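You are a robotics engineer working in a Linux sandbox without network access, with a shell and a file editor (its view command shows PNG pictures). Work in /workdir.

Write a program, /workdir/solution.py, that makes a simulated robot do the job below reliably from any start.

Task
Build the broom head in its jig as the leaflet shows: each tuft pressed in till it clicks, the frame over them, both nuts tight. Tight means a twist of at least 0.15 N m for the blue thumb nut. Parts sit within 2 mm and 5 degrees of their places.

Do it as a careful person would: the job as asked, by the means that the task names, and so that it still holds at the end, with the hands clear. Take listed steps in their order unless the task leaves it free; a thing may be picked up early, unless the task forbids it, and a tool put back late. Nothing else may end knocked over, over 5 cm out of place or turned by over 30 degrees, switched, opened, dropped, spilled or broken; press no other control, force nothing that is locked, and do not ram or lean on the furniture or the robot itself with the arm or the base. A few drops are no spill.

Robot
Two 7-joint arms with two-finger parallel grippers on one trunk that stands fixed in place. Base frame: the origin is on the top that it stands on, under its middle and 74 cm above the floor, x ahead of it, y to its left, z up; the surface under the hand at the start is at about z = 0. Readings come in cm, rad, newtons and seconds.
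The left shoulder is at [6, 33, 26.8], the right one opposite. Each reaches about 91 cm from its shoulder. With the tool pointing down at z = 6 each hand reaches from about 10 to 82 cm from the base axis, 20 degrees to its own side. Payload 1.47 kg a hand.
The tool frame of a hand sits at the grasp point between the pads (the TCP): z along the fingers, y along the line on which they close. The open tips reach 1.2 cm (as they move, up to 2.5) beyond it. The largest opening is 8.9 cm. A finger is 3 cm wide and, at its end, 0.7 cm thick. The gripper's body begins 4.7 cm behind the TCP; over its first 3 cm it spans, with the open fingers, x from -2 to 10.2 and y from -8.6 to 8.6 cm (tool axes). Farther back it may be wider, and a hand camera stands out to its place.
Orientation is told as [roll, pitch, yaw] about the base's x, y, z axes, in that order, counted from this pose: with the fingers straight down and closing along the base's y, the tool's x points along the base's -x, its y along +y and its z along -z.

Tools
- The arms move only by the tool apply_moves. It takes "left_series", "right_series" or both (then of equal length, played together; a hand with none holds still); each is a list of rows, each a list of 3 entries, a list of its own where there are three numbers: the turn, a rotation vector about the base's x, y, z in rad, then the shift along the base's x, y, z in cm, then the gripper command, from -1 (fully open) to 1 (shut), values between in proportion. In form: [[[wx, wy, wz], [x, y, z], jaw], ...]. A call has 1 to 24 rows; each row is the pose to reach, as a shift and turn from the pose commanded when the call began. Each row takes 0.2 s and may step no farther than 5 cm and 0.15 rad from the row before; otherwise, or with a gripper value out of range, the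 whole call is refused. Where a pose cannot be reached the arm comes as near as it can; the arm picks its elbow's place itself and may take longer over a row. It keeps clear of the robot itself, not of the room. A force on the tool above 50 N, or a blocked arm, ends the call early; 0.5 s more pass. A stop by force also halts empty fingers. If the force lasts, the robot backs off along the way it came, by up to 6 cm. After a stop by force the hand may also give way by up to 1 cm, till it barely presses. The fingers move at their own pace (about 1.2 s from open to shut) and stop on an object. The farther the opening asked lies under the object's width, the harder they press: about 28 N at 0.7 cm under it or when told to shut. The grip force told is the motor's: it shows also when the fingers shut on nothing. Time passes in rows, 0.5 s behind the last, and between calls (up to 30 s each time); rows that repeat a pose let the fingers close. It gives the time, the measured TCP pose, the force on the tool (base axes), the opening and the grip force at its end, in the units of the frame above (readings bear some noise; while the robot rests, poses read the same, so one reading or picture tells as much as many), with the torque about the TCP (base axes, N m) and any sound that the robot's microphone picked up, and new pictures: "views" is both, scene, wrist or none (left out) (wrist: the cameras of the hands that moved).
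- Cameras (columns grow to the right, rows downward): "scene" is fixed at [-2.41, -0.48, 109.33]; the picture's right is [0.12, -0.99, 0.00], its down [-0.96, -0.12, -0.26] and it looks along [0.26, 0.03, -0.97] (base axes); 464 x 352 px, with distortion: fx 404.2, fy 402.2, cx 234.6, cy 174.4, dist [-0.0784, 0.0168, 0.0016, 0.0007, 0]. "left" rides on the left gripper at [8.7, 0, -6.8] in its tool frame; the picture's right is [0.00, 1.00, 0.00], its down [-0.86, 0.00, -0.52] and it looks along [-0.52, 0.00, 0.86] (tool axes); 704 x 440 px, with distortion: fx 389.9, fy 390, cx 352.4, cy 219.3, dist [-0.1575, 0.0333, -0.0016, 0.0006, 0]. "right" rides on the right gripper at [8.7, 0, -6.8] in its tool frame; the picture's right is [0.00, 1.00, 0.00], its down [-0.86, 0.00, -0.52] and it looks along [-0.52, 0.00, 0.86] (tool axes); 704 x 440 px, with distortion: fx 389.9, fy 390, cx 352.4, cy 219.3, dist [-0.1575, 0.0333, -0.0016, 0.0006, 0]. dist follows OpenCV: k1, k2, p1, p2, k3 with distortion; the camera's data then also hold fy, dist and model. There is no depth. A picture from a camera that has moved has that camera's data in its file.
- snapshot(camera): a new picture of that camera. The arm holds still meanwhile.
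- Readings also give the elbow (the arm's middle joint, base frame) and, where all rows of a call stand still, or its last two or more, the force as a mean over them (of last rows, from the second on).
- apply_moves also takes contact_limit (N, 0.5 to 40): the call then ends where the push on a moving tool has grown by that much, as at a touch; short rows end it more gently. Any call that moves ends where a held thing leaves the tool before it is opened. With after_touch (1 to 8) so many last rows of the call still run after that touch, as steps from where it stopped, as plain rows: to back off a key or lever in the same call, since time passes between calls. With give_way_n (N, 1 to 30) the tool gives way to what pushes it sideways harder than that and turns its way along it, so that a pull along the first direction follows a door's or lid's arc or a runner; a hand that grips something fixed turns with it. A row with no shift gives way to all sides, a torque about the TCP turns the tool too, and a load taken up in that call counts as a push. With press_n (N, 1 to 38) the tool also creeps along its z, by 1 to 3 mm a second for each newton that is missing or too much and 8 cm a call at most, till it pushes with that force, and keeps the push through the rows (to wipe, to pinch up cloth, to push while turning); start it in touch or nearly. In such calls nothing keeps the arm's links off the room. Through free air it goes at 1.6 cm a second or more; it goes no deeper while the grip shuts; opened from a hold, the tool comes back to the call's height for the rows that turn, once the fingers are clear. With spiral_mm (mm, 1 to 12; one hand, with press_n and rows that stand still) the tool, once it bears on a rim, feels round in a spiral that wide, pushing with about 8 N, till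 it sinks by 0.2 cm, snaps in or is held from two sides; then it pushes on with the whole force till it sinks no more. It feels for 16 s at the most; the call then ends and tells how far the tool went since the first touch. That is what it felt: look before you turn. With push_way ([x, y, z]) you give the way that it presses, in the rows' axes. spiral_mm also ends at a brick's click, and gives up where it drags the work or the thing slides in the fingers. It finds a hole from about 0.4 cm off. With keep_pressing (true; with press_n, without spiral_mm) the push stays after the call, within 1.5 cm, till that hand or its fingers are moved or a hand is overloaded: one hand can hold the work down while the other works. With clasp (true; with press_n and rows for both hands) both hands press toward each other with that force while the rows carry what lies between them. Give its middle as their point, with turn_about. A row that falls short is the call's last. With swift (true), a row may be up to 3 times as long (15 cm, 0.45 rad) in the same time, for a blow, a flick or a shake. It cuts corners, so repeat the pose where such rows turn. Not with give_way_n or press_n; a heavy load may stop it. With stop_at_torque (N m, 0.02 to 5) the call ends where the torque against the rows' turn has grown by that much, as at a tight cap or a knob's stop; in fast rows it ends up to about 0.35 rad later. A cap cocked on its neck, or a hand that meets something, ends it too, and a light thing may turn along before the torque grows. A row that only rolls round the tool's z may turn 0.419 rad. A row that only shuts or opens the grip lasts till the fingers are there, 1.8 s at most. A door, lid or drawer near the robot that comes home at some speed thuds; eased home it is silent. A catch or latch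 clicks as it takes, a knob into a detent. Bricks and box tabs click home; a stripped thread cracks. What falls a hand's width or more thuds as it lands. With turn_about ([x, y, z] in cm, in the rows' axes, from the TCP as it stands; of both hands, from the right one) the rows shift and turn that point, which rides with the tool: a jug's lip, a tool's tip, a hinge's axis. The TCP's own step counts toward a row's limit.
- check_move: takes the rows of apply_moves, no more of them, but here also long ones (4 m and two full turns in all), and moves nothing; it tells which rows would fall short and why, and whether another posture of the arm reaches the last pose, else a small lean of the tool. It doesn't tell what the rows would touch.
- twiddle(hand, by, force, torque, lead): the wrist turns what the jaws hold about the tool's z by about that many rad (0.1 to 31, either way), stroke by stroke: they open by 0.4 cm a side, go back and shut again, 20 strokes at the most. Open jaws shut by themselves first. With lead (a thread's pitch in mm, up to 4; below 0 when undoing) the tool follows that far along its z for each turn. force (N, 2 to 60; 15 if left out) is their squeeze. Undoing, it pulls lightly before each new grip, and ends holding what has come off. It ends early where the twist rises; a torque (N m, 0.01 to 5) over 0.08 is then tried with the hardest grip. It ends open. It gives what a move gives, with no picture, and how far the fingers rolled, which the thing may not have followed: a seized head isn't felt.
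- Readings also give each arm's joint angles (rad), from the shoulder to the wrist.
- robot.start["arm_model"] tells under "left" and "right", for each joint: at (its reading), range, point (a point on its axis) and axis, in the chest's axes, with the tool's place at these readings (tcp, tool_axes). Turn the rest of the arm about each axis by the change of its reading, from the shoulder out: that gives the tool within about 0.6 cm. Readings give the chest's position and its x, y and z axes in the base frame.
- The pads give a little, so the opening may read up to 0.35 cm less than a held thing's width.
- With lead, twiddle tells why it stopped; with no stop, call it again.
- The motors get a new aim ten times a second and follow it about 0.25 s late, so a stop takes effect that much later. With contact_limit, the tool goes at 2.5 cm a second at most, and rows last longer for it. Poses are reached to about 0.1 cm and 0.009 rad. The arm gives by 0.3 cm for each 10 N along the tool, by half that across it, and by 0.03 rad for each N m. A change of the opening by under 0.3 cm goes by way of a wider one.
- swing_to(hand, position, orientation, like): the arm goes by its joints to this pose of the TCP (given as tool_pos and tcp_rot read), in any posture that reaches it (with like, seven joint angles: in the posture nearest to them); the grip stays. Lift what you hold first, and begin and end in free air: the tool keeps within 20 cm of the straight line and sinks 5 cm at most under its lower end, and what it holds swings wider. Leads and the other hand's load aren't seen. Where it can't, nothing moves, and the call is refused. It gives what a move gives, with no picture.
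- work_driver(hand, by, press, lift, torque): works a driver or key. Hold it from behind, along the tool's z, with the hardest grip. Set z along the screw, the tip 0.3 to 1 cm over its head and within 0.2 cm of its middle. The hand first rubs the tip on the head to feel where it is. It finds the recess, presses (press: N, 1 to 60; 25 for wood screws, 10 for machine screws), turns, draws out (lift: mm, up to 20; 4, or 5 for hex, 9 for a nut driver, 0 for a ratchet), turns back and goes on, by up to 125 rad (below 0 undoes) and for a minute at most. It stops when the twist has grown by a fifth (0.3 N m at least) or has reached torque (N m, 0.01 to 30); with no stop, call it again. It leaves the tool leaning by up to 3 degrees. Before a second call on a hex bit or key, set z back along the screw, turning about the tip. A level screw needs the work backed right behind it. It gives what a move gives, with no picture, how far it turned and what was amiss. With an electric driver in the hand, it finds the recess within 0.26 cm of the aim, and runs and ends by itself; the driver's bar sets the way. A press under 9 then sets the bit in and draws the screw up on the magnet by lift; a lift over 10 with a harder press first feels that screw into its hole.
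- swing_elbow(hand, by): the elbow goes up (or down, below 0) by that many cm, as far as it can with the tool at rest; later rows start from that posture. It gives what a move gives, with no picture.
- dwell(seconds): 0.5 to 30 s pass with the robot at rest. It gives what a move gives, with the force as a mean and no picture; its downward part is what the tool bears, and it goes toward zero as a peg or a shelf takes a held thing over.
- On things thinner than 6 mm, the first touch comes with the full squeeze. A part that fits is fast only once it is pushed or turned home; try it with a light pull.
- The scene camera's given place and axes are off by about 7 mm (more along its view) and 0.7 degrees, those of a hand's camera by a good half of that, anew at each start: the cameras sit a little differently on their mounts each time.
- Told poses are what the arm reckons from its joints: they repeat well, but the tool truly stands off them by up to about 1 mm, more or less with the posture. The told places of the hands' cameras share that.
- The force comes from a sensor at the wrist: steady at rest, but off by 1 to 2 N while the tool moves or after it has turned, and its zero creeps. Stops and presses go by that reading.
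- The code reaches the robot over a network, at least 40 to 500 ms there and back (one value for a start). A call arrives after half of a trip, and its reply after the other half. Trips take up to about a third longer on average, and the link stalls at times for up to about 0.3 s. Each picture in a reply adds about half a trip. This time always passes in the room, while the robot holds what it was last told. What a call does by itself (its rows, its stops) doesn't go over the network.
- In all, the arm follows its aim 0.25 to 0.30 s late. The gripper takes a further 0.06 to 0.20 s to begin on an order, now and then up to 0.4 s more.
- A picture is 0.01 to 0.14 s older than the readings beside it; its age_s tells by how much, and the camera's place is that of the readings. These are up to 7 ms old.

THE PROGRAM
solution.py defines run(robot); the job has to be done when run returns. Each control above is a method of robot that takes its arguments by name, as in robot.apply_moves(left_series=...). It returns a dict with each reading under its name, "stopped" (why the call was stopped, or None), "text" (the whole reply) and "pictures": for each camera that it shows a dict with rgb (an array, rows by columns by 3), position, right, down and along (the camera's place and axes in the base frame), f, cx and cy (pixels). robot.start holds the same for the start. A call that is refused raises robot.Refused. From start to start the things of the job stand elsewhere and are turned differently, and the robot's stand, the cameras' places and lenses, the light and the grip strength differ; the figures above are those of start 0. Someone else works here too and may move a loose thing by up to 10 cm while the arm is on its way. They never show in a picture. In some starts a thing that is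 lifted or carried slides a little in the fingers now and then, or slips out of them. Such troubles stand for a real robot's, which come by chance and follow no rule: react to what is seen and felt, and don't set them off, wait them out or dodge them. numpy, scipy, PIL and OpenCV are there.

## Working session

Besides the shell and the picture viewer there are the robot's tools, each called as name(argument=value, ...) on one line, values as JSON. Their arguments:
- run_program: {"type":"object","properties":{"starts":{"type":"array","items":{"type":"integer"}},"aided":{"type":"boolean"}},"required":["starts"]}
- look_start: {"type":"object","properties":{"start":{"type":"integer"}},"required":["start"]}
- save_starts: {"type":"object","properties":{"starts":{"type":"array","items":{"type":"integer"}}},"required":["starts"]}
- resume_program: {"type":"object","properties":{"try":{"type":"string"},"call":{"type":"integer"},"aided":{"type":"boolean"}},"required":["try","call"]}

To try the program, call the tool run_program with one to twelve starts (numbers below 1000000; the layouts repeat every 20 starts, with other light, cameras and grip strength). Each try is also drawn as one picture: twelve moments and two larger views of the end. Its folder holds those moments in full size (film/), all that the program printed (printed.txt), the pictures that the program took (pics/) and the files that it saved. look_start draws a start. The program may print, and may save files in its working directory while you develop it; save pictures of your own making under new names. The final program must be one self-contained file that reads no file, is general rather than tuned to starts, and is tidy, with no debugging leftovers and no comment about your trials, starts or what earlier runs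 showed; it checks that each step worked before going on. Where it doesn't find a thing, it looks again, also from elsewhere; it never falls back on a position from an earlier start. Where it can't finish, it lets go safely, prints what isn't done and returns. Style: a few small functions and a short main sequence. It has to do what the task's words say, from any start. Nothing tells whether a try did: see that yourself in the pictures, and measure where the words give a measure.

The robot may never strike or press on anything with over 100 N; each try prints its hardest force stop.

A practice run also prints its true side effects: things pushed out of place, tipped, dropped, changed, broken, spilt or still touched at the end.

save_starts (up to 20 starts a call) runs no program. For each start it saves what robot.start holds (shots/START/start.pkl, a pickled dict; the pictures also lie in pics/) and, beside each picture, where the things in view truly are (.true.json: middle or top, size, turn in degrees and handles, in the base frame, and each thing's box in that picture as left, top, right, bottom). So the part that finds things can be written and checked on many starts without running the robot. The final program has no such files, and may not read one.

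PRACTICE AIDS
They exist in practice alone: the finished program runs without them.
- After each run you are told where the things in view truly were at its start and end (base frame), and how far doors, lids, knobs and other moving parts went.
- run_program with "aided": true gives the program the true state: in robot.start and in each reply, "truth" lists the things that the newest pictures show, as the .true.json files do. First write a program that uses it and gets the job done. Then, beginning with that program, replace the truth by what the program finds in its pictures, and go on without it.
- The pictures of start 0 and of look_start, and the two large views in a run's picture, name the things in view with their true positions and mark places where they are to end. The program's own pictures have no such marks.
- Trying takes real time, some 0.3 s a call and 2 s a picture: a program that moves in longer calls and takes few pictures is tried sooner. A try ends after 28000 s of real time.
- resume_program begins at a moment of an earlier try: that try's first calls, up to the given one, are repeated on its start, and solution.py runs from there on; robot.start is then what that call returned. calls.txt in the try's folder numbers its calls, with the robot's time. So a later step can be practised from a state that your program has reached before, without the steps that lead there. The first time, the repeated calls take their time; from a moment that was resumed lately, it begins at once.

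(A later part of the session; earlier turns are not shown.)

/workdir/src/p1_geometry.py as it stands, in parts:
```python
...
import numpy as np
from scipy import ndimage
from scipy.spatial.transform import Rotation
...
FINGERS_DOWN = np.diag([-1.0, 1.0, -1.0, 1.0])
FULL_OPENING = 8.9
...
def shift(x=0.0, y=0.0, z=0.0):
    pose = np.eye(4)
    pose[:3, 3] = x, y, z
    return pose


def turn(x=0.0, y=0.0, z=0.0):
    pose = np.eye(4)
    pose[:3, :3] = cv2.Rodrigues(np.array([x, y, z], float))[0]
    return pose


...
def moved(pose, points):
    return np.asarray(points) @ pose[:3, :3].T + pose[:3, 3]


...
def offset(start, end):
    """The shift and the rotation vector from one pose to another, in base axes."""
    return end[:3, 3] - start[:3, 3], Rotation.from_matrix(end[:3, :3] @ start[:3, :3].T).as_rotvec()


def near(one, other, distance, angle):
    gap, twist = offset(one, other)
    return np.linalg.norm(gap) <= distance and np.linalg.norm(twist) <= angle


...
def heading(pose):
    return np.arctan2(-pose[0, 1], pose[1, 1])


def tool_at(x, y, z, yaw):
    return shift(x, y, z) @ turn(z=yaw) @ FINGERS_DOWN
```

View /workdir/v/sv33.png

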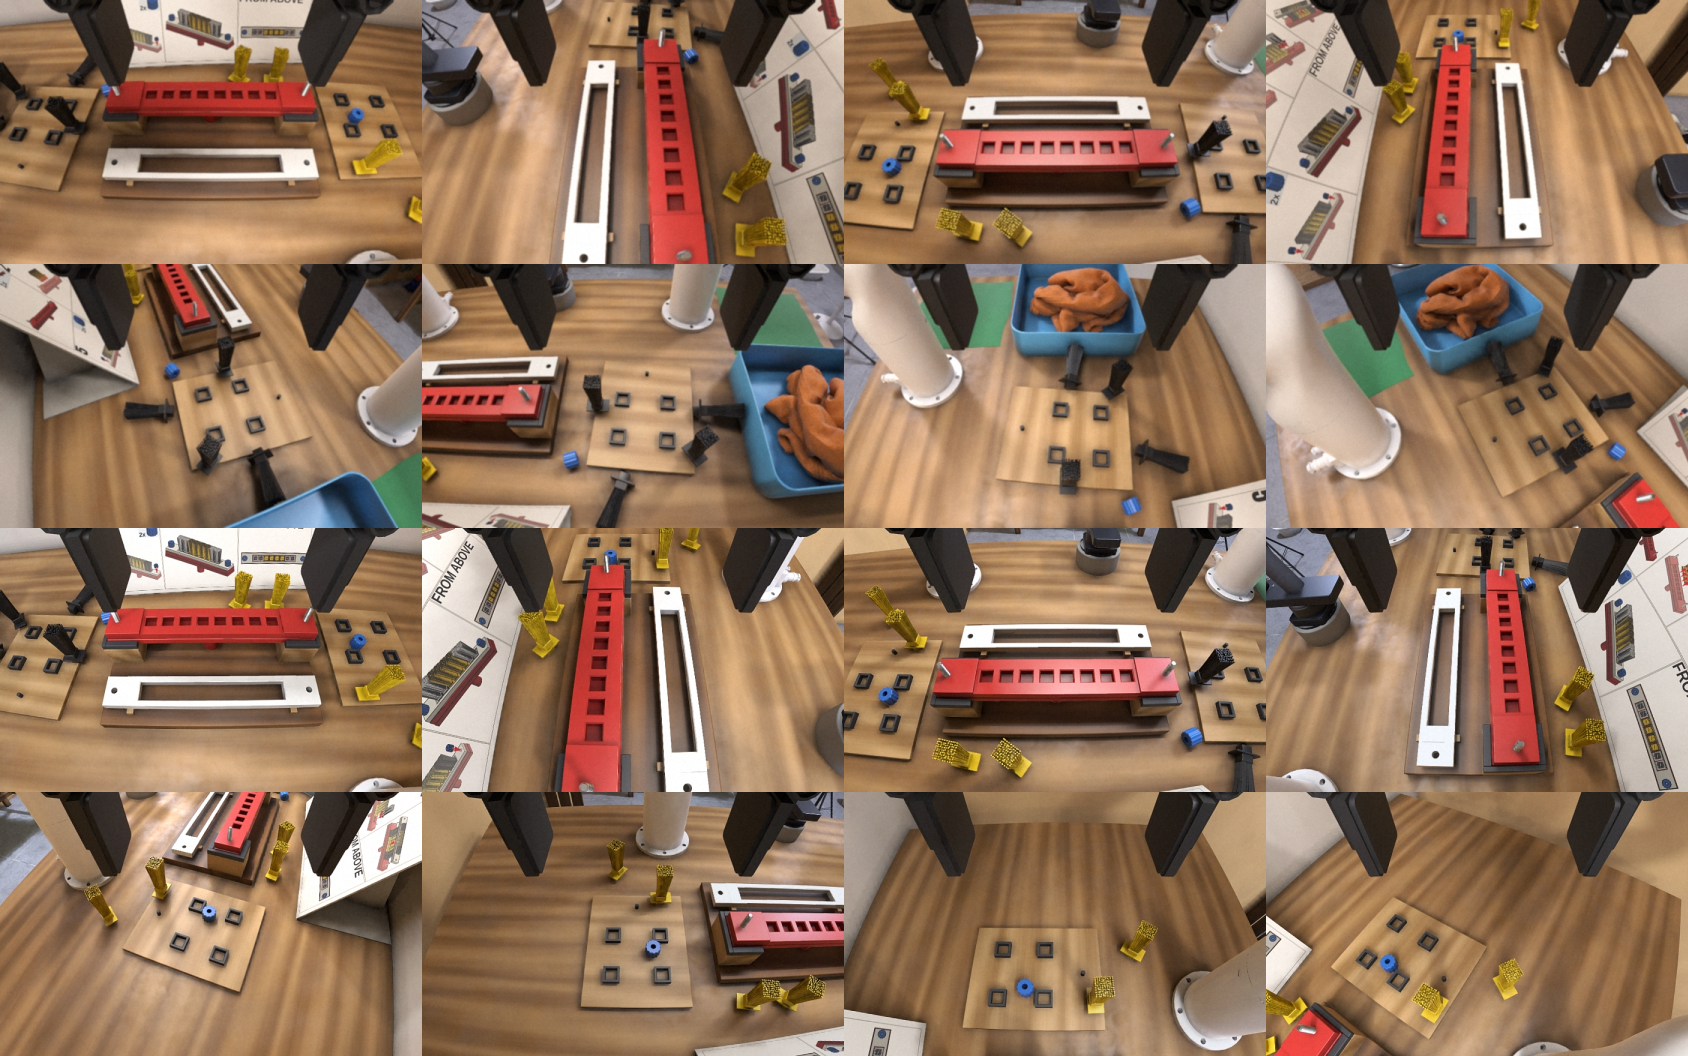

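```bash
cd /workdir && cp src/p3_arm.py dev/p3_arm_cartesian.py && cat > src/p3_arm.py <<'E'

# ---------------------------------------------------------------- arms

class Arm:
    """One arm with its gripper and hand camera."""

    def __init__(self, robot, name):
        self.robot, self.name = robot, name
        self.side = 1 if name == "left" else -1
        self.model = robot.start["arm_model"][name]
        self.chest = shift(*robot.start["chest position"])
        self.shoulder = moved(self.chest, self.model["point"][0])
        self.opening = FULL_OPENING
        self.read(robot.start)
        self.aim = self.pose

    def read(self, reply):
        roll, pitch, yaw = reply[self.name + "_tcp_rot"]
        self.pose = (shift(*reply[self.name + "_tool_pos"])
                     @ turn(z=yaw) @ turn(y=pitch) @ turn(x=roll) @ FINGERS_DOWN)
        self.force = np.array(reply[self.name + "_force"])
        self.twist = reply[self.name + "_ft_torque"][2]
        self.width = reply[self.name + "_grip_width"]
        self.joints = np.array(reply[self.name + "_joint angles"])
        self.heard = reply.get("heard") or ""
        self.stopped = reply["stopped"] or ""
        self.reply = reply

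    def chain(self, joints):
        """The tool's pose and the places of the joints at these joint angles."""
        pose, places = self.chest, []
        for angle, point, axis in zip(joints - self.model["at"], self.model["point"], self.model["axis"]):
            pose = pose @ shift(*point) @ turn(*angle * np.array(axis)) @ shift(*-np.array(point))
            places.append(moved(pose, point))
        tool = shift(*self.model["tcp"])
        tool[:3, :3] = np.transpose(self.model["tool_axes"])
        return pose @ tool, np.array(places)

    def posture(self, goal):
        """The joint angles that come nearest to the goal with the elbow upright."""
        def miss(six):
            gap, twist = offset(self.chain(np.insert(six, 2, 0))[0], goal)
            return np.r_[gap, 20 * twist]

        out = moved(goal, [0, 0, -25]) - self.shoulder
        bearing = np.arctan2(out[1], out[0])
        roll = self.side * (heading(goal) - bearing) % (2 * np.pi) - np.pi
        low, high = np.delete(self.model["range"], 2, 0).T + [[0.1], [-0.1]]
        guess = np.clip([-self.side * bearing, -0.2, 2.2, 0, 1.1, roll], low, high)
        return np.insert(least_squares(miss, guess, bounds=(low, high), max_nfev=25).x, 2, 0)

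    def swing(self, goal):
        joints = self.posture(goal)
        angles = Rotation.from_matrix((goal @ FINGERS_DOWN)[:3, :3]).as_euler("xyz")
        self.read(self.robot.swing_to(hand=self.name, position=goal[:3, 3].tolist(),
                                      orientation=angles.tolist(), like=joints.tolist()))
        self.aim = goal

    def play(self, poses, **options):
        """Runs through the poses, one a row. False if the robot stopped early."""
        jaw = 1 - 2 * self.opening / FULL_OPENING
        for first in range(0, len(poses), 24):
            batch = poses[first:first + 24]
            rows = [[twist.tolist(), gap.tolist(), jaw] for gap, twist in (offset(self.aim, pose) for pose in batch)]
            self.read(self.robot.apply_moves(views="none", **{self.name + "_series": rows}, **options))
            self.aim = batch[-1] if near(self.pose, batch[-1], 0.2, 0.02) else self.pose
            if self.stopped:
                return False
        return True

    def slide(self, goal, step=4.0, **options):
        """Goes straight to the goal. False if the robot stopped early."""
        gap, twist = offset(self.aim, goal)
        count = int(max(np.linalg.norm(gap) / step, np.linalg.norm(twist) / 0.12)) + 1
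        return self.play([shift(*self.aim[:3, 3] + gap * f) @ turn(*twist * f) @ shift(*-self.aim[:3, 3]) @ self.aim
                          for f in np.arange(1, count + 1) / count], **options)

    def grip(self, opening):
        self.opening = opening
        self.play([self.aim])

    def look(self):
        return View(self, self.robot.snapshot(camera=self.name)["pictures"][self.name])

E
sed -i 's/^from scipy import ndimage/from scipy import ndimage\nfrom scipy.optimize import least_squares/' src/p1_geometry.py
cat > dev/e7.py <<'E'

import pickle,time
np.set_printoptions(suppress=True,precision=2,linewidth=200)
SURVEY=[(-14,0,28,0),(-4,-6,24,90),(5,0,28,180),(-4,10,28,270),(4,42,28,255),(8,30,28,180),(-2,22,28,100),(-8,26,28,40)]
def run(robot):
    f=open('log.txt','w')
    arms=[Arm(robot,n) for n in('left','right')]
    B=[t for t in robot.start['truth'] if 'block' in t['name']][0]['centre']
    out=[]
    def go(a,g):
        t=time.time(); t0=a.reply['time']; q=a.posture(g); t1=time.time()
        try: a.swing(g)
        except robot.Refused as e: print('REFUSED',e,file=f)
        print(a.name,g[:3,3],'ik %.2f wall %.1f sim %.1f'%(t1-t,time.time()-t1,a.reply['time']-t0),q,a.joints-q,*offset(a.pose,g),a.stopped,file=f,flush=True)
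    def park(a): go(a,tool_at(26,58,28,2.2) if a.side>0 else tool_at(34,max(-50,B[1]-56),28,-1.8))
    for a in arms:
        a.slide(shift(z=30-a.pose[2,3])@a.pose)
    park(arms[1])
    print(arms[1].reply['text'],file=f)
    for a in arms:
        for x,y,z,yaw in SURVEY:
            go(a,tool_at(B[0]+x,B[1]+a.side*y,z,np.radians(yaw)*a.side))
            r=robot.snapshot(camera=a.name)
            out.append(dict(arm=a.name,pose=a.pose,width=a.width,pic=r['pictures'][a.name],truth=r['truth'],joints=a.joints))
        if a.side>0:
            for g in (tool_at(25,35,26,-1),tool_at(10,-18,26,-3),tool_at(50,45,26,1),tool_at(20,30,26,3)@turn(y=.6),tool_at(35,0,26,1.5)@turn(y=.8),tool_at(35,0,26,1.5)@turn(y=-.8),tool_at(35,20,26,3)@turn(y=-.8)): go(a,g)
        park(a)
    pickle.dump(out,open('views.pkl','wb'))
E
cat src/p1_geometry.py src/p3_arm.py dev/e7.py > solution.py
python3 - <<'E'
import pickle,numpy as np,time
exec(open('solution.py').read())
class R: start=pickle.load(open('shots/0/start.pkl','rb'))
for n in('left','right'):
    a=Arm(R,n)
    print(offset(a.chain(a.joints)[0],a.pose))
    V=[v for v in pickle.load(open('runs/011_start20/views.pkl','rb')) if v['arm']==n]
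    for v in V[::3]: print(offset(a.chain(np.array(v['joints']))[0],v['pose']))
a=Arm(R,'left')
G=(tool_at(25,35,26,-1),tool_at(10,-18,26,-3),tool_at(50,45,26,1),tool_at(20,30,26,3)@turn(y=.6),tool_at(35,0,26,1.5)@turn(y=.8),tool_at(35,0,26,1.5)@turn(y=-.8),tool_at(35,20,26,3)@turn(y=-.8))
Q=[]
for g in G:
    t=time.time();q=a.posture(g);print(q,time.time()-t,*offset(a.chain(q)[0],g),g[:3,2]);Q.append(q)
for p,q in zip(Q,Q[1:]): print(np.array([a.chain(x)[0][2,3] for x in np.linspace(p,q,7)]))
E
```

```text
(array([0.03, 0.03, 0.02]), array([-0., -0.,  0.]))
(array([-0.01, -0.01, -0.04]), array([0., 0., 0.]))
(array([ 0.  , -0.01,  0.03]), array([-0., -0., -0.]))
(array([-0.  , -0.01, -0.03]), array([ 0.,  0., -0.]))
(array([-0.01,  0.02, -0.02]), array([-0., -0.,  0.]))
(array([-0.04,  0.02, -0.03]), array([-0., -0.,  0.]))
(array([ 0.04, -0.03, -0.03]), array([-0.,  0., -0.]))
(array([0.02, 0.04, 0.02]), array([ 0., -0.,  0.]))
[-0.11 -1.07  0.    2.71  0.    1.5   2.04] 0.08791971206665039 [ 0. -0. -0.] [-0.  0.  0.] [ 0.  0. -1.]
[ 1.49  0.12  0.    1.8  -0.    1.22  1.63] 0.02869415283203125 [ 0. -0.  0.] [ 0.  0. -0.] [ 0.  0. -1.]
[-0.27 -0.06  0.    2.02 -0.    1.19 -2.41] 0.02579951286315918 [0. 0. 0.] [-0. -0.  0.] [ 0.  0. -1.]
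[ 1.87 -1.92  0.    2.91 -0.66  2.18  1.36] 0.09582233428955078 [-0.61  0.71 -0.37] [-0.04 -0.05 -0.02] [ 0.56 -0.08 -0.83]
[ 0.6  -0.36  0.    2.51  1.01  0.82 -1.7 ] 0.03740501403808594 [ 0. -0.  0.] [-0.  0. -0.] [-0.05 -0.72 -0.7 ]
[ 1.09  0.43  0.    1.47 -0.42  1.94 -0.56] 0.03361010551452637 [ 0. -0.  0.] [0. 0. 0.] [ 0.05  0.72 -0.7 ]
[0.31 0.14 0.   1.84 0.13 1.95 0.17] 0.029030799865722656 [-0. -0.  0.] [ 0.  0. -0.] [-0.71  0.1  -0.7 ]
[26.   28.58 30.26 30.91 30.43 28.8  26.  ]
[26.   26.07 26.11 26.12 26.11 26.07 26.  ]
[26.   31.37 34.27 34.87 33.47 30.48 26.37]
[26.37 26.6  26.96 27.96 29.06 28.91 26.  ]
[26.   25.46 24.25 23.12 22.76 23.66 26.  ]
[26.   25.63 25.41 25.34 25.42 25.64 26.  ]
```

run_program(starts=[21,22,24,27,28,31,34,35,36,37,38,39], aided=true)

```text
start 21: the program ran to its end; ended at 75 s after 44 calls; force stops 0; side effects: none; picture: runs/012_start21/film.png
truly, at the start (base frame, cm): white clamp frame middle [30.0, 5.0, 3.4], turned -90.0 degrees; black bristle tuft middle [33.8, 37.9, 5.2], turned 23.0 degrees; black bristle tuft middle [21.7, 24.8, 4.3], turned 124.0 degrees; black bristle tuft middle [43.5, 48.2, 4.3], turned 126.0 degrees; black bristle tuft middle [21.7, 40.7, 4.3], turned -100.0 degrees; yellow bristle tuft middle [52.2, -18.9, 4.3], turned -137.0 degrees; yellow bristle tuft middle [29.1, -39.1, 4.3], turned -105.0 degrees; yellow bristle tuft middle [52.7, -27.8, 4.3], turned 55.0 degrees; yellow bristle tuft middle [43.9, -26.5, 5.2], turned -81.0 degrees; blue thumb nut middle [43.3, 28.1, 1.9], turned 134.0 degrees; blue thumb nut middle [21.7, -1.4, 1.0], turned -158.0 degrees; red broom block middle [39.5, 5.0, 6.7], turned -90.0 degrees; broom jig middle [35.5, 5.0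, 3.4], turned -90.0 degrees; broom head leaflet middle [62.6, 10.3, 13.3], turned -96.0 degrees; yellow tuft board middle [37.5, -25.5, 1.0], turned -90.0 degrees; black tuft board middle [37.5, 35.5, 1.0], turned -90.0 degrees
truly, at the end (base frame, cm): white clamp frame middle [30.0, 5.0, 3.4], turned -90.0 degrees; black bristle tuft middle [33.8, 37.9, 5.2], turned 23.0 degrees; black bristle tuft middle [21.7, 24.8, 4.3], turned 124.0 degrees; black bristle tuft middle [43.5, 48.2, 4.3], turned 126.0 degrees; black bristle tuft middle [21.7, 40.7, 4.3], turned -100.0 degrees; yellow bristle tuft middle [52.2, -18.9, 4.3], turned -137.0 degrees; yellow bristle tuft middle [29.1, -39.1, 4.3], turned -105.0 degrees; yellow bristle tuft middle [52.7, -27.8, 4.3], turned 55.0 degrees; yellow bristle tuft middle [43.9, -26.5, 5.2], turned -81.0 degrees; blue thumb nut middle [43.3, 28.1, 1.9], turned 134.0 degrees; orange t-shirt middle [41.1, 67.9, 3.5], its own corners (two of the hem, then the upper outer ends) [[38.3, 64.5, 0.6], [39.4, 70.3, 0.5], [37.9, 76.5, 0.5], [44.8, 63.1, 0.5]], the middle of its top edge [42.7, 73.5, 2.6], 20% lying open; blue washing tub middle [40.0, 68.0, 3.5], turned -90.0 degrees; dish cloth middle [11.6, 69.4, 0.0], its own corners [[-1.1, 82.4, 0.1], [-1.6, 57.5, 0.1], [23.7, 56.8, 0.1], [24.1, 81.7, 0.1]], 100% lying open; yellow tuft board middle [37.5, -25.5, 1.0], turned -90.0 degrees; black tuft board middle [37.5, 35.5, 1.0], turned -90.0 degrees

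start 22: the program ran to its end; ended at 72 s after 44 calls; force stops 0; side effects: none; picture: runs/012_start22/film.png
truly, at the start (base frame, cm): white clamp frame middle [30.0, -5.0, 3.4], turned -90.0 degrees; black bristle tuft middle [22.7, 17.5, 4.3], turned 72.0 degrees; black bristle tuft middle [38.9, 17.7, 5.2], turned -86.0 degrees; black bristle tuft middle [51.7, 34.4, 4.3], turned 140.0 degrees; black bristle tuft middle [33.5, 31.0, 5.2], turned -96.0 degrees; yellow bristle tuft middle [46.5, -33.9, 5.2], turned -108.0 degrees; yellow bristle tuft middle [33.4, -32.1, 5.2], turned 2.0 degrees; yellow bristle tuft middle [23.1, -32.2, 4.3], turned 58.0 degrees; blue thumb nut middle [21.6, 25.1, 1.0], turned -76.0 degrees; blue thumb nut middle [47.8, -39.0, 1.9], turned -90.0 degrees; red broom block middle [39.5, -5.0, 6.7], turned -90.0 degrees; yellow tuft board middle [37.5, -35.5, 1.0], turned -90.0 degrees; broom jig middle [35.5, -5.0, 3.4], turned -90.0 degrees; broom head leaflet middle [61.5, -10.8, 13.3], turned -88.0 degrees; black tuft board middle [37.5, 25.5, 1.0], turned -90.0 degrees
truly, at the end (base frame, cm): white clamp frame middle [30.0, -5.0, 3.4], turned -90.0 degrees; black bristle tuft middle [22.7, 17.5, 4.3], turned 72.0 degrees; black bristle tuft middle [38.9, 17.7, 5.2], turned -86.0 degrees; black bristle tuft middle [51.7, 34.4, 4.3], turned 140.0 degrees; black bristle tuft middle [33.5, 31.0, 5.2], turned -96.0 degrees; yellow bristle tuft middle [46.5, -33.9, 5.2], turned -108.0 degrees; yellow bristle tuft middle [33.4, -32.1, 5.2], turned 2.0 degrees; yellow bristle tuft middle [28.5, -41.7, 5.2], turned -90.0 degrees; yellow bristle tuft middle [23.1, -32.2, 4.3], turned 58.0 degrees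; blue thumb nut middle [21.6, 25.1, 1.0], turned -76.0 degrees; blue thumb nut middle [47.8, -39.0, 1.9], turned -90.0 degrees; orange t-shirt middle [41.1, 57.9, 3.5], its own corners (two of the hem, then the upper outer ends) [[38.3, 54.5, 0.6], [39.4, 60.3, 0.5], [37.9, 66.5, 0.5], [44.8, 53.1, 0.5]], the middle of its top edge [42.7, 63.5, 2.6], 20% lying open; blue washing tub middle [40.0, 58.0, 3.5], turned -90.0 degrees; yellow tuft board middle [37.5, -35.5, 1.0], turned -90.0 degrees; dish cloth middle [11.6, 59.4, 0.0], its own corners [[-1.1, 72.4, 0.1], [-1.6, 47.5, 0.1], [23.7, 46.8, 0.1], [24.1, 71.7, 0.1]], 100% lying open; black tuft board middle [37.5, 25.5, 1.0], turned -90.0 degrees

start 24: the program ran to its end; ended at 67 s after 44 calls; force stops 0; side effects: none; picture: runs/012_start24/film.png
truly, at the start (base frame, cm): white clamp frame middle [25.0, 10.0, 3.4], turned -90.0 degrees; black bristle tuft middle [23.5, 35.3, 5.2], turned -47.0 degrees; black bristle tuft middle [32.3, 51.6, 4.3], turned 6.0 degrees; black bristle tuft middle [45.9, 44.8, 4.3], turned -54.0 degrees; black bristle tuft middle [31.9, 32.2, 5.2], turned -134.0 degrees; yellow bristle tuft middle [44.9, -34.9, 4.3], turned 114.0 degrees; yellow bristle tuft middle [37.5, -10.4, 4.3], turned -67.0 degrees; blue thumb nut middle [15.3, 23.9, 1.0], turned 114.0 degrees; blue thumb nut middle [46.1, -27.8, 1.0], turned 109.0 degrees; red broom block middle [34.5, 10.0, 6.7], turned -90.0 degrees; broom head leaflet middle [58.9, 18.0, 13.3], turned -89.0 degrees; broom jig middle [30.5, 10.0, 3.4], turned -90.0 degrees; black tuft board middle [32.5, 40.5, 1.0], turned -90.0 degrees; yellow tuft board middle [32.5, -20.5, 1.0], turned -90.0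 degrees
truly, at the end (base frame, cm): white clamp frame middle [25.0, 10.0, 3.4], turned -90.0 degrees; black bristle tuft middle [23.5, 35.3, 5.2], turned -47.0 degrees; black bristle tuft middle [32.3, 51.6, 4.3], turned 6.0 degrees; black bristle tuft middle [45.9, 44.8, 4.3], turned -54.0 degrees; black bristle tuft middle [31.9, 32.2, 5.2], turned -134.0 degrees; yellow bristle tuft middle [44.9, -34.9, 4.3], turned 114.0 degrees; yellow bristle tuft middle [8.6, -18.6, 4.3], turned 85.0 degrees; yellow bristle tuft middle [37.5, -10.4, 4.3], turned -67.0 degrees; blue thumb nut middle [15.3, 23.9, 1.0], turned 114.0 degrees; blue thumb nut middle [46.1, -27.8, 1.0], turned 109.0 degrees; orange t-shirt middle [36.1, 72.9, 3.5], its own corners (two of the hem, then the upper outer ends) [[33.3, 69.5, 0.6], [34.4, 75.3, 0.5], [32.9, 81.5, 0.5], [39.8, 68.1, 0.5]], the middle of its top edge [37.7, 78.5, 2.6], 20% lying open; blue washing tub middle [35.0, 73.0, 3.5], turned -90.0 degrees; black tuft board middle [32.5, 40.5, 1.0], turned -90.0 degrees; yellow tuft board middle [32.5, -20.5, 1.0], turned -90.0 degrees; dish cloth middle [6.6, 74.4, 0.0], its own corners [[-6.2, 87.4, 0.1], [-6.6, 62.5, 0.1], [18.6, 61.8, 0.1], [19.1, 86.7, 0.1]], 100% lying open

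start 27: the program ran to its end; ended at 71 s after 44 calls; force stops 0; side effects: none; picture: runs/012_start27/film.png
truly, at the start (base frame, cm): white clamp frame middle [30.0, 15.0, 3.4], turned -90.0 degrees; black bristle tuft middle [21.4, 34.2, 4.3], turned -54.0 degrees; black bristle tuft middle [29.1, 42.1, 5.2], turned -29.0 degrees; black bristle tuft middle [50.5, 44.8, 4.3], turned 87.0 degrees; black bristle tuft middle [44.5, 56.2, 4.3], turned -67.0 degrees; yellow bristle tuft middle [23.0, -7.2, 4.3], turned 65.0 degrees; yellow bristle tuft middle [43.9, -16.1, 5.2], turned -109.0 degrees; yellow bristle tuft middle [37.5, -30.3, 4.3], turned -114.0 degrees; yellow bristle tuft middle [33.9, -22.3, 5.2], turned -38.0 degrees; blue thumb nut middle [21.9, 50.8, 1.0], turned 28.0 degrees; blue thumb nut middle [35.1, -5.0, 1.0], turned -89.0 degrees; red broom block middle [39.5, 15.0, 6.7], turned -90.0 degrees; yellow tuft board middle [37.5, -15.5, 1.0], turned -90.0 degrees; black tuft board middle [37.5, 45.5, 1.0], turned -90.0 degrees; broom jig middle [35.5, 15.0, 3.4], turned -90.0 degrees
truly, at the end (base frame, cm): white clamp frame middle [30.0, 15.0, 3.4], turned -90.0 degrees; black bristle tuft middle [21.4, 34.2, 4.3], turned -54.0 degrees; black bristle tuft middle [29.1, 42.1, 5.2], turned -29.0 degrees; black bristle tuft middle [50.5, 44.8, 4.3], turned 87.0 degrees; black bristle tuft middle [44.5, 56.2, 4.3], turned -67.0 degrees; yellow bristle tuft middle [23.0, -7.2, 4.3], turned 65.0 degrees; yellow bristle tuft middle [37.5, -30.3, 4.3], turned -114.0 degrees; yellow bristle tuft middle [33.9, -22.3, 5.2], turned -38.0 degrees; blue thumb nut middle [21.9, 50.8, 1.0], turned 28.0 degrees; blue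 thumb nut middle [35.1, -5.0, 1.0], turned -89.0 degrees; black tuft board middle [37.5, 45.5, 1.0], turned -90.0 degrees; orange t-shirt middle [41.1, 77.9, 3.5], its own corners (two of the hem, then the upper outer ends) [[38.3, 74.5, 0.6], [39.4, 80.3, 0.5], [37.9, 86.5, 0.5], [44.8, 73.1, 0.5]], the middle of its top edge [42.7, 83.5, 2.6], 20% lying open; blue washing tub middle [40.0, 78.0, 3.5], turned -90.0 degrees; yellow tuft board middle [37.5, -15.5, 1.0], turned -90.0 degrees; dish cloth middle [11.6, 79.4, 0.0], its own corners [[-1.1, 92.4, 0.1], [-1.6, 67.5, 0.1], [23.7, 66.8, 0.1], [24.1, 91.7, 0.1]], 100% lying open

start 28: the program ran to its end; ended at 83 s after 44 calls; force stops 0; side effects: none; picture: runs/012_start28/film.png
truly, at the start (base frame, cm): white clamp frame middle [30.0, 5.0, 3.4], turned -90.0 degrees; black bristle tuft middle [38.5, 24.8, 4.3], turned 121.0 degrees; black bristle tuft middle [29.5, 42.1, 5.2], turned -37.0 degrees; black bristle tuft middle [35.8, 36.4, 5.2], turned 91.0 degrees; black bristle tuft middle [22.3, 27.2, 4.3], turned 115.0 degrees; yellow bristle tuft middle [48.7, 9.6, 4.3], turned -4.0 degrees; yellow bristle tuft middle [21.7, -29.8, 4.3], turned -34.0 degrees; yellow bristle tuft middle [46.6, -24.0, 5.2], turned 92.0 degrees; yellow bristle tuft middle [31.3, -37.3, 4.3], turned 176.0 degrees; blue thumb nut middle [50.2, 45.5, 1.0], turned -77.0 degrees; blue thumb nut middle [49.0, -3.3, 1.0], turned 62.0 degrees; red broom block middle [39.5, 5.0, 6.7], turned -90.0 degrees; broom jig middle [35.5, 5.0, 3.4], turned -90.0 degrees; yellow tuft board middle [37.5, -25.5, 1.0], turned -90.0 degrees; broom head leaflet middle [62.4, -1.8, 13.3], turned -90.0 degrees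; black tuft board middle [37.5, 35.5, 1.0], turned -90.0 degrees
truly, at the end (base frame, cm): white clamp frame middle [30.0, 5.0, 3.4], turned -90.0 degrees; black bristle tuft middle [38.5, 24.8, 4.3], turned 121.0 degrees; black bristle tuft middle [29.5, 42.1, 5.2], turned -37.0 degrees; black bristle tuft middle [35.8, 36.4, 5.2], turned 91.0 degrees; black bristle tuft middle [22.3, 27.2, 4.3], turned 115.0 degrees; yellow bristle tuft middle [48.7, 9.6, 4.3], turned -4.0 degrees; yellow bristle tuft middle [46.6, -24.0, 5.2], turned 92.0 degrees; yellow bristle tuft middle [31.3, -37.3, 4.3], turned 176.0 degrees; blue thumb nut middle [50.2, 45.5, 1.0], turned -77.0 degrees; blue thumb nut middle [49.0, -3.3, 1.0], turned 62.0 degrees; orange t-shirt middle [41.1, 67.9, 3.5], its own corners (two of the hem, then the upper outer ends) [[38.3, 64.5, 0.6], [39.4, 70.3, 0.5], [37.9, 76.5, 0.5], [44.8, 63.1, 0.5]], the middle of its top edge [42.7, 73.5, 2.6], 20% lying open; blue washing tub middle [40.0, 68.0, 3.5], turned -90.0 degrees; dish cloth middle [11.6, 69.4, 0.0], its own corners [[-1.2, 82.4, 0.1], [-1.6, 57.5, 0.1], [23.6, 56.8, 0.1], [24.1, 81.7, 0.1]], 100% lying open; yellow tuft board middle [37.5, -25.5, 1.0], turned -90.0 degrees; black tuft board middle [37.5, 35.5, 1.0], turned -90.0 degrees

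start 31: the program ran to its end; ended at 78 s after 44 calls; force stops 0; side effects: none; picture: runs/012_start31/film.png
truly, at the start (base frame, cm): white clamp frame middle [30.0, 15.0, 3.4], turned -90.0 degrees; black bristle tuft middle [21.9, 58.1, 1.2], turned -35.0 degrees; black bristle tuft middle [50.7, 32.9, 4.3], turned 8.0 degrees; black bristle tuft middle [32.0, 58.4, 4.3], turned -25.0 degrees; black bristle tuft middle [44.2, 35.8, 4.3], turned 66.0 degrees; yellow bristle tuft middle [52.1, -10.1, 4.3], turned 19.0 degrees; yellow bristle tuft middle [19.5, -5.6, 4.3], turned 109.0 degrees; yellow bristle tuft middle [24.0, -12.8, 4.3], turned -108.0 degrees; yellow bristle tuft middle [36.3, -30.1, 4.3], turned -31.0 degrees; blue thumb nut middle [22.1, 37.6, 1.0], turned -56.0 degrees; blue thumb nut middle [34.4, -14.9, 1.9], turned 154.0 degrees; red broom block middle [39.5, 15.0, 6.7], turned -90.0 degrees; yellow tuft board middle [37.5, -15.5, 1.0], turned -90.0 degrees; broom jig middle [35.5, 15.0, 3.4], turned -90.0 degrees; broom head leaflet middle [64.0, 15.8, 13.3], turned -91.0 degrees; black tuft board middle [37.5, 45.5, 1.0], turned -90.0 degrees
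truly, at the end (base frame, cm): white clamp frame middle [30.0, 15.0, 3.4], turned -90.0 degrees; black bristle tuft middle [21.9, 58.1, 1.2], turned -35.0 degrees; black bristle tuft middle [50.7, 32.9, 4.3], turned 8.0 degrees; black bristle tuft middle [32.0, 58.4, 4.3], turned -25.0 degrees; black bristle tuft middle [44.2, 35.8, 4.3], turned 66.0 degrees; yellow bristle tuft middle [52.1, -10.1, 4.3], turned 19.0 degrees; yellow bristle tuft middle [19.5, -5.6, 4.3], turned 109.0 degrees; yellow bristle tuft middle [24.0, -12.8, 4.3], turned -108.0 degrees; yellow bristle tuft middle [36.3, -30.1, 4.3], turned -31.0 degrees; blue thumb nut middle [22.1, 37.6, 1.0], turned -56.0 degrees; blue thumb nut middle [34.4, -14.9, 1.9], turned 154.0 degrees; black tuft board middle [37.5, 45.5, 1.0], turned -90.0 degrees; orange t-shirt middle [41.1, 77.9, 3.5], its own corners (two of the hem, then the upper outer ends) [[38.3, 74.5, 0.6], [39.4, 80.3, 0.5], [37.9, 86.5, 0.5], [44.8, 73.1, 0.5]], the middle of its top edge [42.6, 83.5, 2.6], 20% lying open; blue washing tub middle [40.0, 78.0, 3.5], turned -90.0 degrees; yellow tuft board middle [37.5, -15.5, 1.0], turned -90.0 degrees; dish cloth middle [11.6, 79.4, 0.0], its own corners [[-1.2, 92.4, 0.1], [-1.6, 67.5, 0.1], [23.6, 66.8, 0.1], [24.1, 91.7, 0.1]], 100% lying open

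start 34: the program ran to its end; ended at 92 s after 44 calls; force stops 0; side effects: none; picture: runs/012_start34/film.png
truly, at the start (base frame, cm): white clamp frame middle [24.9, 14.9, 3.4], turned -89.0 degrees; black bristle tuft middle [29.8, 33.0, 2.5], turned 158.0 degrees; black bristle tuft middle [29.8, 58.0, 4.3], turned 70.0 degrees; black bristle tuft middle [17.1, 36.5, 4.3], turned -42.0 degrees; black bristle tuft middle [27.0, 53.5, 5.2], turned -93.0 degrees; yellow bristle tuft middle [12.1, -13.5, 4.3], turned -119.0 degrees; yellow bristle tuft middle [10.6, -4.1, 4.3], turned 67.0 degrees; yellow bristle tuft middle [20.7, -11.5, 4.3], turned -174.0 degrees; yellow bristle tuft middle [10.9, 14.8, 4.3], turned 124.0 degrees; blue thumb nut middle [42.8, 46.3, 1.9], turned 176.0 degrees; blue thumb nut middle [41.5, -29.7, 1.0], turned -14.0 degrees; red broom block middle [34.5, 15.0, 6.7], turned -90.0 degrees; dish cloth middle [6.6, 79.4, 0.0], its own corners [[-6.1, 92.4, 0.1], [-6.6, 67.5, 0.1], [18.7, 66.8, 0.1], [19.1, 91.7, 0.1]], 100% lying open; broom jig middle [30.5, 15.0, 3.4], turned -90.0 degrees; yellow tuft board middle [34.9, -14.2, 1.0], turned -89.0 degrees; broom head leaflet middle [58.3, 23.1, 13.3], turned -88.0 degrees
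truly, at the end (base frame, cm): white clamp frame middle [24.9, 14.9, 3.4], turned -89.0 degrees; black bristle tuft middle [29.8, 33.0, 2.5], turned 158.0 degrees; black bristle tuft middle [29.8, 58.0, 4.3], turned 70.0 degrees; black bristle tuft middle [17.1, 36.5, 4.3], turned -42.0 degrees; black bristle tuft middle [27.0, 53.5, 5.2], turned -93.0 degrees; yellow bristle tuft middle [12.1, -13.5, 4.3], turned -119.0 degrees; yellow bristle tuft middle [10.6, -4.1, 4.3], turned 67.0 degrees; yellow bristle tuft middle [20.7, -11.5, 4.3], turned -174.0 degrees; yellow bristle tuft middle [10.9, 14.8, 4.3], turned 124.0 degrees; blue thumb nut middle [42.8, 46.3, 1.9], turned 176.0 degrees; blue thumb nut middle [41.5, -29.7, 1.0], turned -14.0 degrees; black tuft board middle [32.5, 45.5, 1.0], turned -90.0 degrees; orange t-shirt middle [36.1, 77.9, 3.5], its own corners (two of the hem, then the upper outer ends) [[33.3, 74.5, 0.6], [34.4, 80.3, 0.5], [32.9, 86.5, 0.5], [39.8, 73.1, 0.5]], the middle of its top edge [37.7, 83.5, 2.6], 20% lying open; blue washing tub middle [35.0, 78.0, 3.5], turned -90.0 degrees; yellow tuft board middle [34.9, -14.2, 1.0], turned -89.0 degrees; dish cloth middle [6.6, 79.4, 0.0], its own corners [[-6.1, 92.4, 0.1], [-6.6, 67.5, 0.1], [18.7, 66.8, 0.1], [19.1, 91.7, 0.1]], 100% lying open

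start 35: the program ran to its end; ended at 72 s after 44 calls; force stops 0; side effects: none; picture: runs/012_start35/film.png
truly, at the start (base frame, cm): white clamp frame middle [30.0, -5.0, 3.4], turned -90.0 degrees; black bristle tuft middle [39.5, 31.9, 5.2], turned -109.0 degrees; black bristle tuft middle [53.0, 23.6, 4.3], turned -147.0 degrees; black bristle tuft middle [39.7, 15.3, 4.3], turned -57.0 degrees; black bristle tuft middle [18.9, 13.1, 4.3], turned 67.0 degrees; yellow bristle tuft middle [35.6, -48.3, 4.3], turned -18.0 degrees; yellow bristle tuft middle [27.6, -27.6, 5.2], turned 27.0 degrees; yellow bristle tuft middle [49.5, -40.1, 4.3], turned -122.0 degrees; yellow bristle tuft middle [35.6, -29.2, 5.2], turned -167.0 degrees; blue thumb nut middle [23.9, 19.4, 1.0], turned -152.0 degrees; blue thumb nut middle [22.4, -29.6, 1.0], turned 142.0 degrees; red broom block middle [39.5, -5.0, 6.7], turned -90.0 degrees; broom jig middle [35.5, -5.0, 3.4], turned -90.0 degrees; black tuft board middle [37.5, 25.5, 1.0], turned -90.0 degrees; broom head leaflet middle [63.9, -8.0, 13.3], turned -93.0 degrees; yellow tuft board middle [37.5, -35.5, 1.0], turned -90.0 degrees
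truly, at the end (base frame, cm): white clamp frame middle [30.0, -5.0, 3.4], turned -90.0 degrees; black bristle tuft middle [39.5, 31.9, 5.2], turned -109.0 degrees; black bristle tuft middle [53.0, 23.6, 4.3], turned -147.0 degrees; black bristle tuft middle [39.7, 15.3, 4.3], turned -57.0 degrees; black bristle tuft middle [18.9, 13.1, 4.3], turned 67.0 degrees; yellow bristle tuft middle [35.6, -48.3, 4.3], turned -18.0 degrees; yellow bristle tuft middle [27.6, -27.6, 5.2], turned 27.0 degrees; yellow bristle tuft middle [49.5, -40.1, 4.3], turned -122.0 degrees; yellow bristle tuft middle [35.6, -29.2, 5.2], turned -167.0 degrees; blue thumb nut middle [23.9, 19.4, 1.0], turned -152.0 degrees; blue thumb nut middle [22.4, -29.6, 1.0], turned 142.0 degrees; orange t-shirt middle [41.1, 57.9, 3.5], its own corners (two of the hem, then the upper outer ends) [[38.3, 54.5, 0.6], [39.4, 60.3, 0.5], [37.9, 66.5, 0.5], [44.8, 53.1, 0.5]], the middle of its top edge [42.7, 63.5, 2.6], 20% lying open; blue washing tub middle [40.0, 58.0, 3.5], turned -90.0 degrees; yellow tuft board middle [37.5, -35.5, 1.0], turned -90.0 degrees; dish cloth middle [11.6, 59.4, 0.0], its own corners [[-1.2, 72.4, 0.1], [-1.6, 47.5, 0.1], [23.7, 46.8, 0.1], [24.1, 71.7, 0.1]], 100% lying open; black tuft board middle [37.5, 25.5, 1.0], turned -90.0 degrees

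start 36: the program ran to its end; ended at 65 s after 44 calls; force stops 0; side effects: none; picture: runs/012_start36/film.png
truly, at the start (base frame, cm): white clamp frame middle [30.0, 5.0, 3.4], turned -90.0 degrees; black bristle tuft middle [20.6, 23.2, 4.3], turned 53.0 degrees; black bristle tuft middle [45.3, 24.9, 4.3], turned -113.0 degrees; black bristle tuft middle [22.3, 40.2, 4.3], turned 40.0 degrees; black bristle tuft middle [39.9, 46.3, 4.3], turned 111.0 degrees; yellow bristle tuft middle [22.4, -22.0, 4.3], turned -77.0 degrees; yellow bristle tuft middle [32.9, -19.9, 5.2], turned 9.0 degrees; yellow bristle tuft middle [51.3, -24.5, 4.3], turned -145.0 degrees; yellow bristle tuft middle [41.5, -15.3, 4.3], turned -47.0 degrees; blue thumb nut middle [21.6, 29.3, 1.0], turned -45.0 degrees; blue thumb nut middle [42.5, -37.7, 1.0], turned 9.0 degrees; red broom block middle [39.5, 5.0, 6.7], turned -90.0 degrees; broom jig middle [35.5, 5.0, 3.4], turned -90.0 degrees; yellow tuft board middle [37.5, -25.5, 1.0], turned -90.0 degrees; broom head leaflet middle [61.0, 2.1, 13.3], turned -88.0 degrees; black tuft board middle [37.5, 35.5, 1.0], turned -90.0 degrees
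truly, at the end (base frame, cm): white clamp frame middle [30.0, 5.0, 3.4], turned -90.0 degrees; black bristle tuft middle [20.6, 23.2, 4.3], turned 53.0 degrees; black bristle tuft middle [45.3, 24.9, 4.3], turned -113.0 degrees; black bristle tuft middle [22.3, 40.2, 4.3], turned 40.0 degrees; black bristle tuft middle [39.9, 46.3, 4.3], turned 111.0 degrees; yellow bristle tuft middle [22.4, -22.0, 4.3], turned -77.0 degrees; yellow bristle tuft middle [32.9, -19.9, 5.2], turned 9.0 degrees; yellow bristle tuft middle [51.3, -24.5, 4.3], turned -145.0 degrees; yellow bristle tuft middle [41.5, -15.3, 4.3], turned -47.0 degrees; blue thumb nut middle [21.6, 29.3, 1.0], turned -45.0 degrees; blue thumb nut middle [42.5, -37.7, 1.0], turned 9.0 degrees; orange t-shirt middle [41.1, 67.9, 3.5], its own corners (two of the hem, then the upper outer ends) [[38.3, 64.5, 0.6], [39.4, 70.3, 0.5], [37.9, 76.5, 0.5], [44.8, 63.1, 0.5]], the middle of its top edge [42.7, 73.5, 2.6], 20% lying open; blue washing tub middle [40.0, 68.0, 3.5], turned -90.0 degrees; dish cloth middle [11.6, 69.4, 0.0], its own corners [[-1.2, 82.4, 0.1], [-1.6, 57.5, 0.1], [23.6, 56.8, 0.1], [24.1, 81.7, 0.1]], 100% lying open; yellow tuft board middle [37.5, -25.5, 1.0], turned -90.0 degrees; black tuft board middle [37.5, 35.5, 1.0], turned -90.0 degrees

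start 37: the program ran to its end; ended at 68 s after 44 calls; force stops 0; side effects: none; picture: runs/012_start37/film.png
truly, at the start (base frame, cm): white clamp frame middle [30.0, 15.0, 3.4], turned -90.0 degrees; black bristle tuft middle [23.5, 34.0, 1.6], turned -28.0 degrees; black bristle tuft middle [23.0, 54.7, 4.3], turned -19.0 degrees; black bristle tuft middle [51.1, 58.9, 4.3], turned 84.0 degrees; black bristle tuft middle [49.0, 23.4, 4.3], turned -79.0 degrees; yellow bristle tuft middle [21.6, -11.8, 4.3], turned -100.0 degrees; yellow bristle tuft middle [35.6, -28.8, 4.3], turned 41.0 degrees; yellow bristle tuft middle [50.2, -1.5, 4.3], turned 14.0 degrees; yellow bristle tuft middle [49.7, -26.2, 4.3], turned 28.0 degrees; blue thumb nut middle [37.0, 58.4, 1.0], turned -11.0 degrees; blue thumb nut middle [41.5, -30.2, 1.0], turned -111.0 degrees; red broom block middle [39.5, 15.0, 6.7], turned -90.0 degrees; broom jig middle [35.5, 15.0, 3.4], turned -90.0 degrees; yellow tuft board middle [37.5, -15.5, 1.0], turned -90.0 degrees; broom head leaflet middle [63.9, 11.8, 13.3], turned -88.0 degrees; black tuft board middle [38.7, 44.1, 1.0], turned -97.0 degrees
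truly, at the end (base frame, cm): white clamp frame middle [30.0, 15.0, 3.4], turned -90.0 degrees; black bristle tuft middle [23.5, 34.0, 1.6], turned -28.0 degrees; black bristle tuft middle [23.0, 54.7, 4.3], turned -19.0 degrees; black bristle tuft middle [51.1, 58.9, 4.3], turned 84.0 degrees; black bristle tuft middle [49.0, 23.4, 4.3], turned -79.0 degrees; yellow bristle tuft middle [35.6, -28.8, 4.3], turned 41.0 degrees; yellow bristle tuft middle [50.2, -1.5, 4.3], turned 14.0 degrees; yellow bristle tuft middle [49.7, -26.2, 4.3], turned 28.0 degrees; blue thumb nut middle [37.0, 58.4, 1.0], turned -11.0 degrees; blue thumb nut middle [41.5, -30.2, 1.0], turned -111.0 degrees; black tuft board middle [38.7, 44.1, 1.0], turned -97.0 degrees; orange t-shirt middle [41.1, 77.9, 3.5], its own corners (two of the hem, then the upper outer ends) [[38.3, 74.5, 0.6], [39.4, 80.3, 0.5], [37.9, 86.5, 0.5], [44.8, 73.1, 0.5]], the middle of its top edge [42.6, 83.5, 2.6], 20% lying open; blue washing tub middle [40.0, 78.0, 3.5], turned -90.0 degrees; yellow tuft board middle [37.5, -15.5, 1.0], turned -90.0 degrees; dish cloth middle [11.6, 79.4, 0.0], its own corners [[-1.2, 92.4, 0.1], [-1.6, 67.5, 0.1], [23.6, 66.8, 0.1], [24.1, 91.7, 0.1]], 100% lying open

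start 38: the program ran to its end; ended at 68 s after 44 calls; force stops 0; side effects: none; picture: runs/012_start38/film.png
truly, at the start (base frame, cm): white clamp frame middle [30.0, -5.0, 3.4], turned -90.0 degrees; black bristle tuft middle [50.7, 29.6, 4.3], turned 45.0 degrees; black bristle tuft middle [52.2, 21.0, 4.3], turned -30.0 degrees; black bristle tuft middle [22.0, 18.7, 4.3], turned 160.0 degrees; black bristle tuft middle [43.7, 14.5, 4.3], turned 83.0 degrees; yellow bristle tuft middle [42.2, -48.9, 4.3], turned 79.0 degrees; yellow bristle tuft middle [49.4, -18.7, 4.3], turned -147.0 degrees; yellow bristle tuft middle [32.4, -25.1, 4.3], turned 68.0 degrees; yellow bristle tuft middle [14.7, -24.2, 4.3], turned 98.0 degrees; blue thumb nut middle [40.3, 22.3, 1.9], turned -149.0 degrees; blue thumb nut middle [21.6, -32.4, 1.0], turned 0.0 degrees; red broom block middle [39.5, -5.0, 6.7], turned -90.0 degrees; yellow tuft board middle [37.5, -35.5, 1.0], turned -90.0 degrees; broom head leaflet middle [64.0, -11.5, 13.3], turned -92.0 degrees; broom jig middle [35.5, -5.0, 3.4], turned -90.0 degrees; black tuft board middle [37.5, 25.5, 1.0], turned -90.0 degrees
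truly, at the end (base frame, cm): white clamp frame middle [30.0, -5.0, 3.4], turned -90.0 degrees; black bristle tuft middle [50.7, 29.6, 4.3], turned 45.0 degrees; black bristle tuft middle [52.2, 21.0, 4.3], turned -30.0 degrees; black bristle tuft middle [22.0, 18.7, 4.3], turned 160.0 degrees; black bristle tuft middle [43.7, 14.5, 4.3], turned 83.0 degrees; yellow bristle tuft middle [42.2, -48.9, 4.3], turned 79.0 degrees; yellow bristle tuft middle [49.4, -18.7, 4.3], turned -147.0 degrees; yellow bristle tuft middle [32.4, -25.1, 4.3], turned 68.0 degrees; blue thumb nut middle [40.3, 22.3, 1.9], turned -149.0 degrees; blue thumb nut middle [21.6, -32.4, 1.0], turned 0.0 degrees; orange t-shirt middle [41.1, 57.9, 3.5], its own corners (two of the hem, then the upper outer ends) [[38.3, 54.5, 0.6], [39.4, 60.3, 0.5], [37.9, 66.5, 0.5], [44.8, 53.1, 0.5]], the middle of its top edge [42.7, 63.5, 2.6], 20% lying open; blue washing tub middle [40.0, 58.0, 3.5], turned -90.0 degrees; yellow tuft board middle [37.5, -35.5, 1.0], turned -90.0 degrees; dish cloth middle [11.6, 59.4, 0.0], its own corners [[-1.2, 72.4, 0.1], [-1.6, 47.5, 0.1], [23.7, 46.8, 0.1], [24.1, 71.7, 0.1]], 100% lying open; black tuft board middle [37.5, 25.5, 1.0], turned -90.0 degrees

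start 39: the program ran to its end; ended at 67 s after 44 calls; force stops 0; side effects: none; picture: runs/012_start39/film.png
truly, at the start (base frame, cm): white clamp frame middle [25.0, 0.0, 3.4], turned -90.0 degrees; black bristle tuft middle [17.2, 24.6, 4.3], turned 154.0 degrees; black bristle tuft middle [30.5, 20.9, 4.3], turned -19.0 degrees; black bristle tuft middle [41.1, 26.8, 5.2], turned 150.0 degrees; black bristle tuft middle [46.8, 28.0, 4.3], turned 115.0 degrees; yellow bristle tuft middle [41.1, -32.8, 5.2], turned -108.0 degrees; yellow bristle tuft middle [47.7, -24.7, 4.3], turned 19.0 degrees; yellow bristle tuft middle [34.7, -31.4, 5.2], turned -28.0 degrees; blue thumb nut middle [39.5, 20.5, 1.0], turned -143.0 degrees; blue thumb nut middle [39.0, -19.7, 1.0], turned -129.0 degrees; red broom block middle [34.5, 0.0, 6.7], turned -90.0 degrees; yellow tuft board middle [32.5, -30.5, 1.0], turned -90.0 degrees; broom head leaflet middle [59.3, 3.1, 13.3], turned -91.0 degrees; broom jig middle [30.5, 0.0, 3.4], turned -90.0 degrees; black tuft board middle [32.5, 30.5, 1.0], turned -90.0 degrees
truly, at the end (base frame, cm): white clamp frame middle [25.0, 0.0, 3.4], turned -90.0 degrees; black bristle tuft middle [17.2, 24.6, 4.3], turned 154.0 degrees; black bristle tuft middle [30.5, 20.9, 4.3], turned -19.0 degrees; black bristle tuft middle [41.1, 26.8, 5.2], turned 150.0 degrees; black bristle tuft middle [46.8, 28.0, 4.3], turned 115.0 degrees; blue thumb nut middle [39.5, 20.5, 1.0], turned -143.0 degrees; orange t-shirt middle [36.1, 62.9, 3.5], its own corners (two of the hem, then the upper outer ends) [[33.3, 59.5, 0.6], [34.4, 65.3, 0.5], [32.9, 71.5, 0.5], [39.8, 58.1, 0.5]], the middle of its top edge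 [37.7, 68.5, 2.6], 20% lying open; blue washing tub middle [35.0, 63.0, 3.5], turned -90.0 degrees; yellow tuft board middle [32.5, -30.5, 1.0], turned -90.0 degrees; dish cloth middle [6.6, 64.4, 0.0], its own corners [[-6.2, 77.4, 0.1], [-6.6, 52.5, 0.1], [18.6, 51.8, 0.1], [19.1, 76.7, 0.1]], 100% lying open; black tuft board middle [32.5, 30.5, 1.0], turned -90.0 degrees
```

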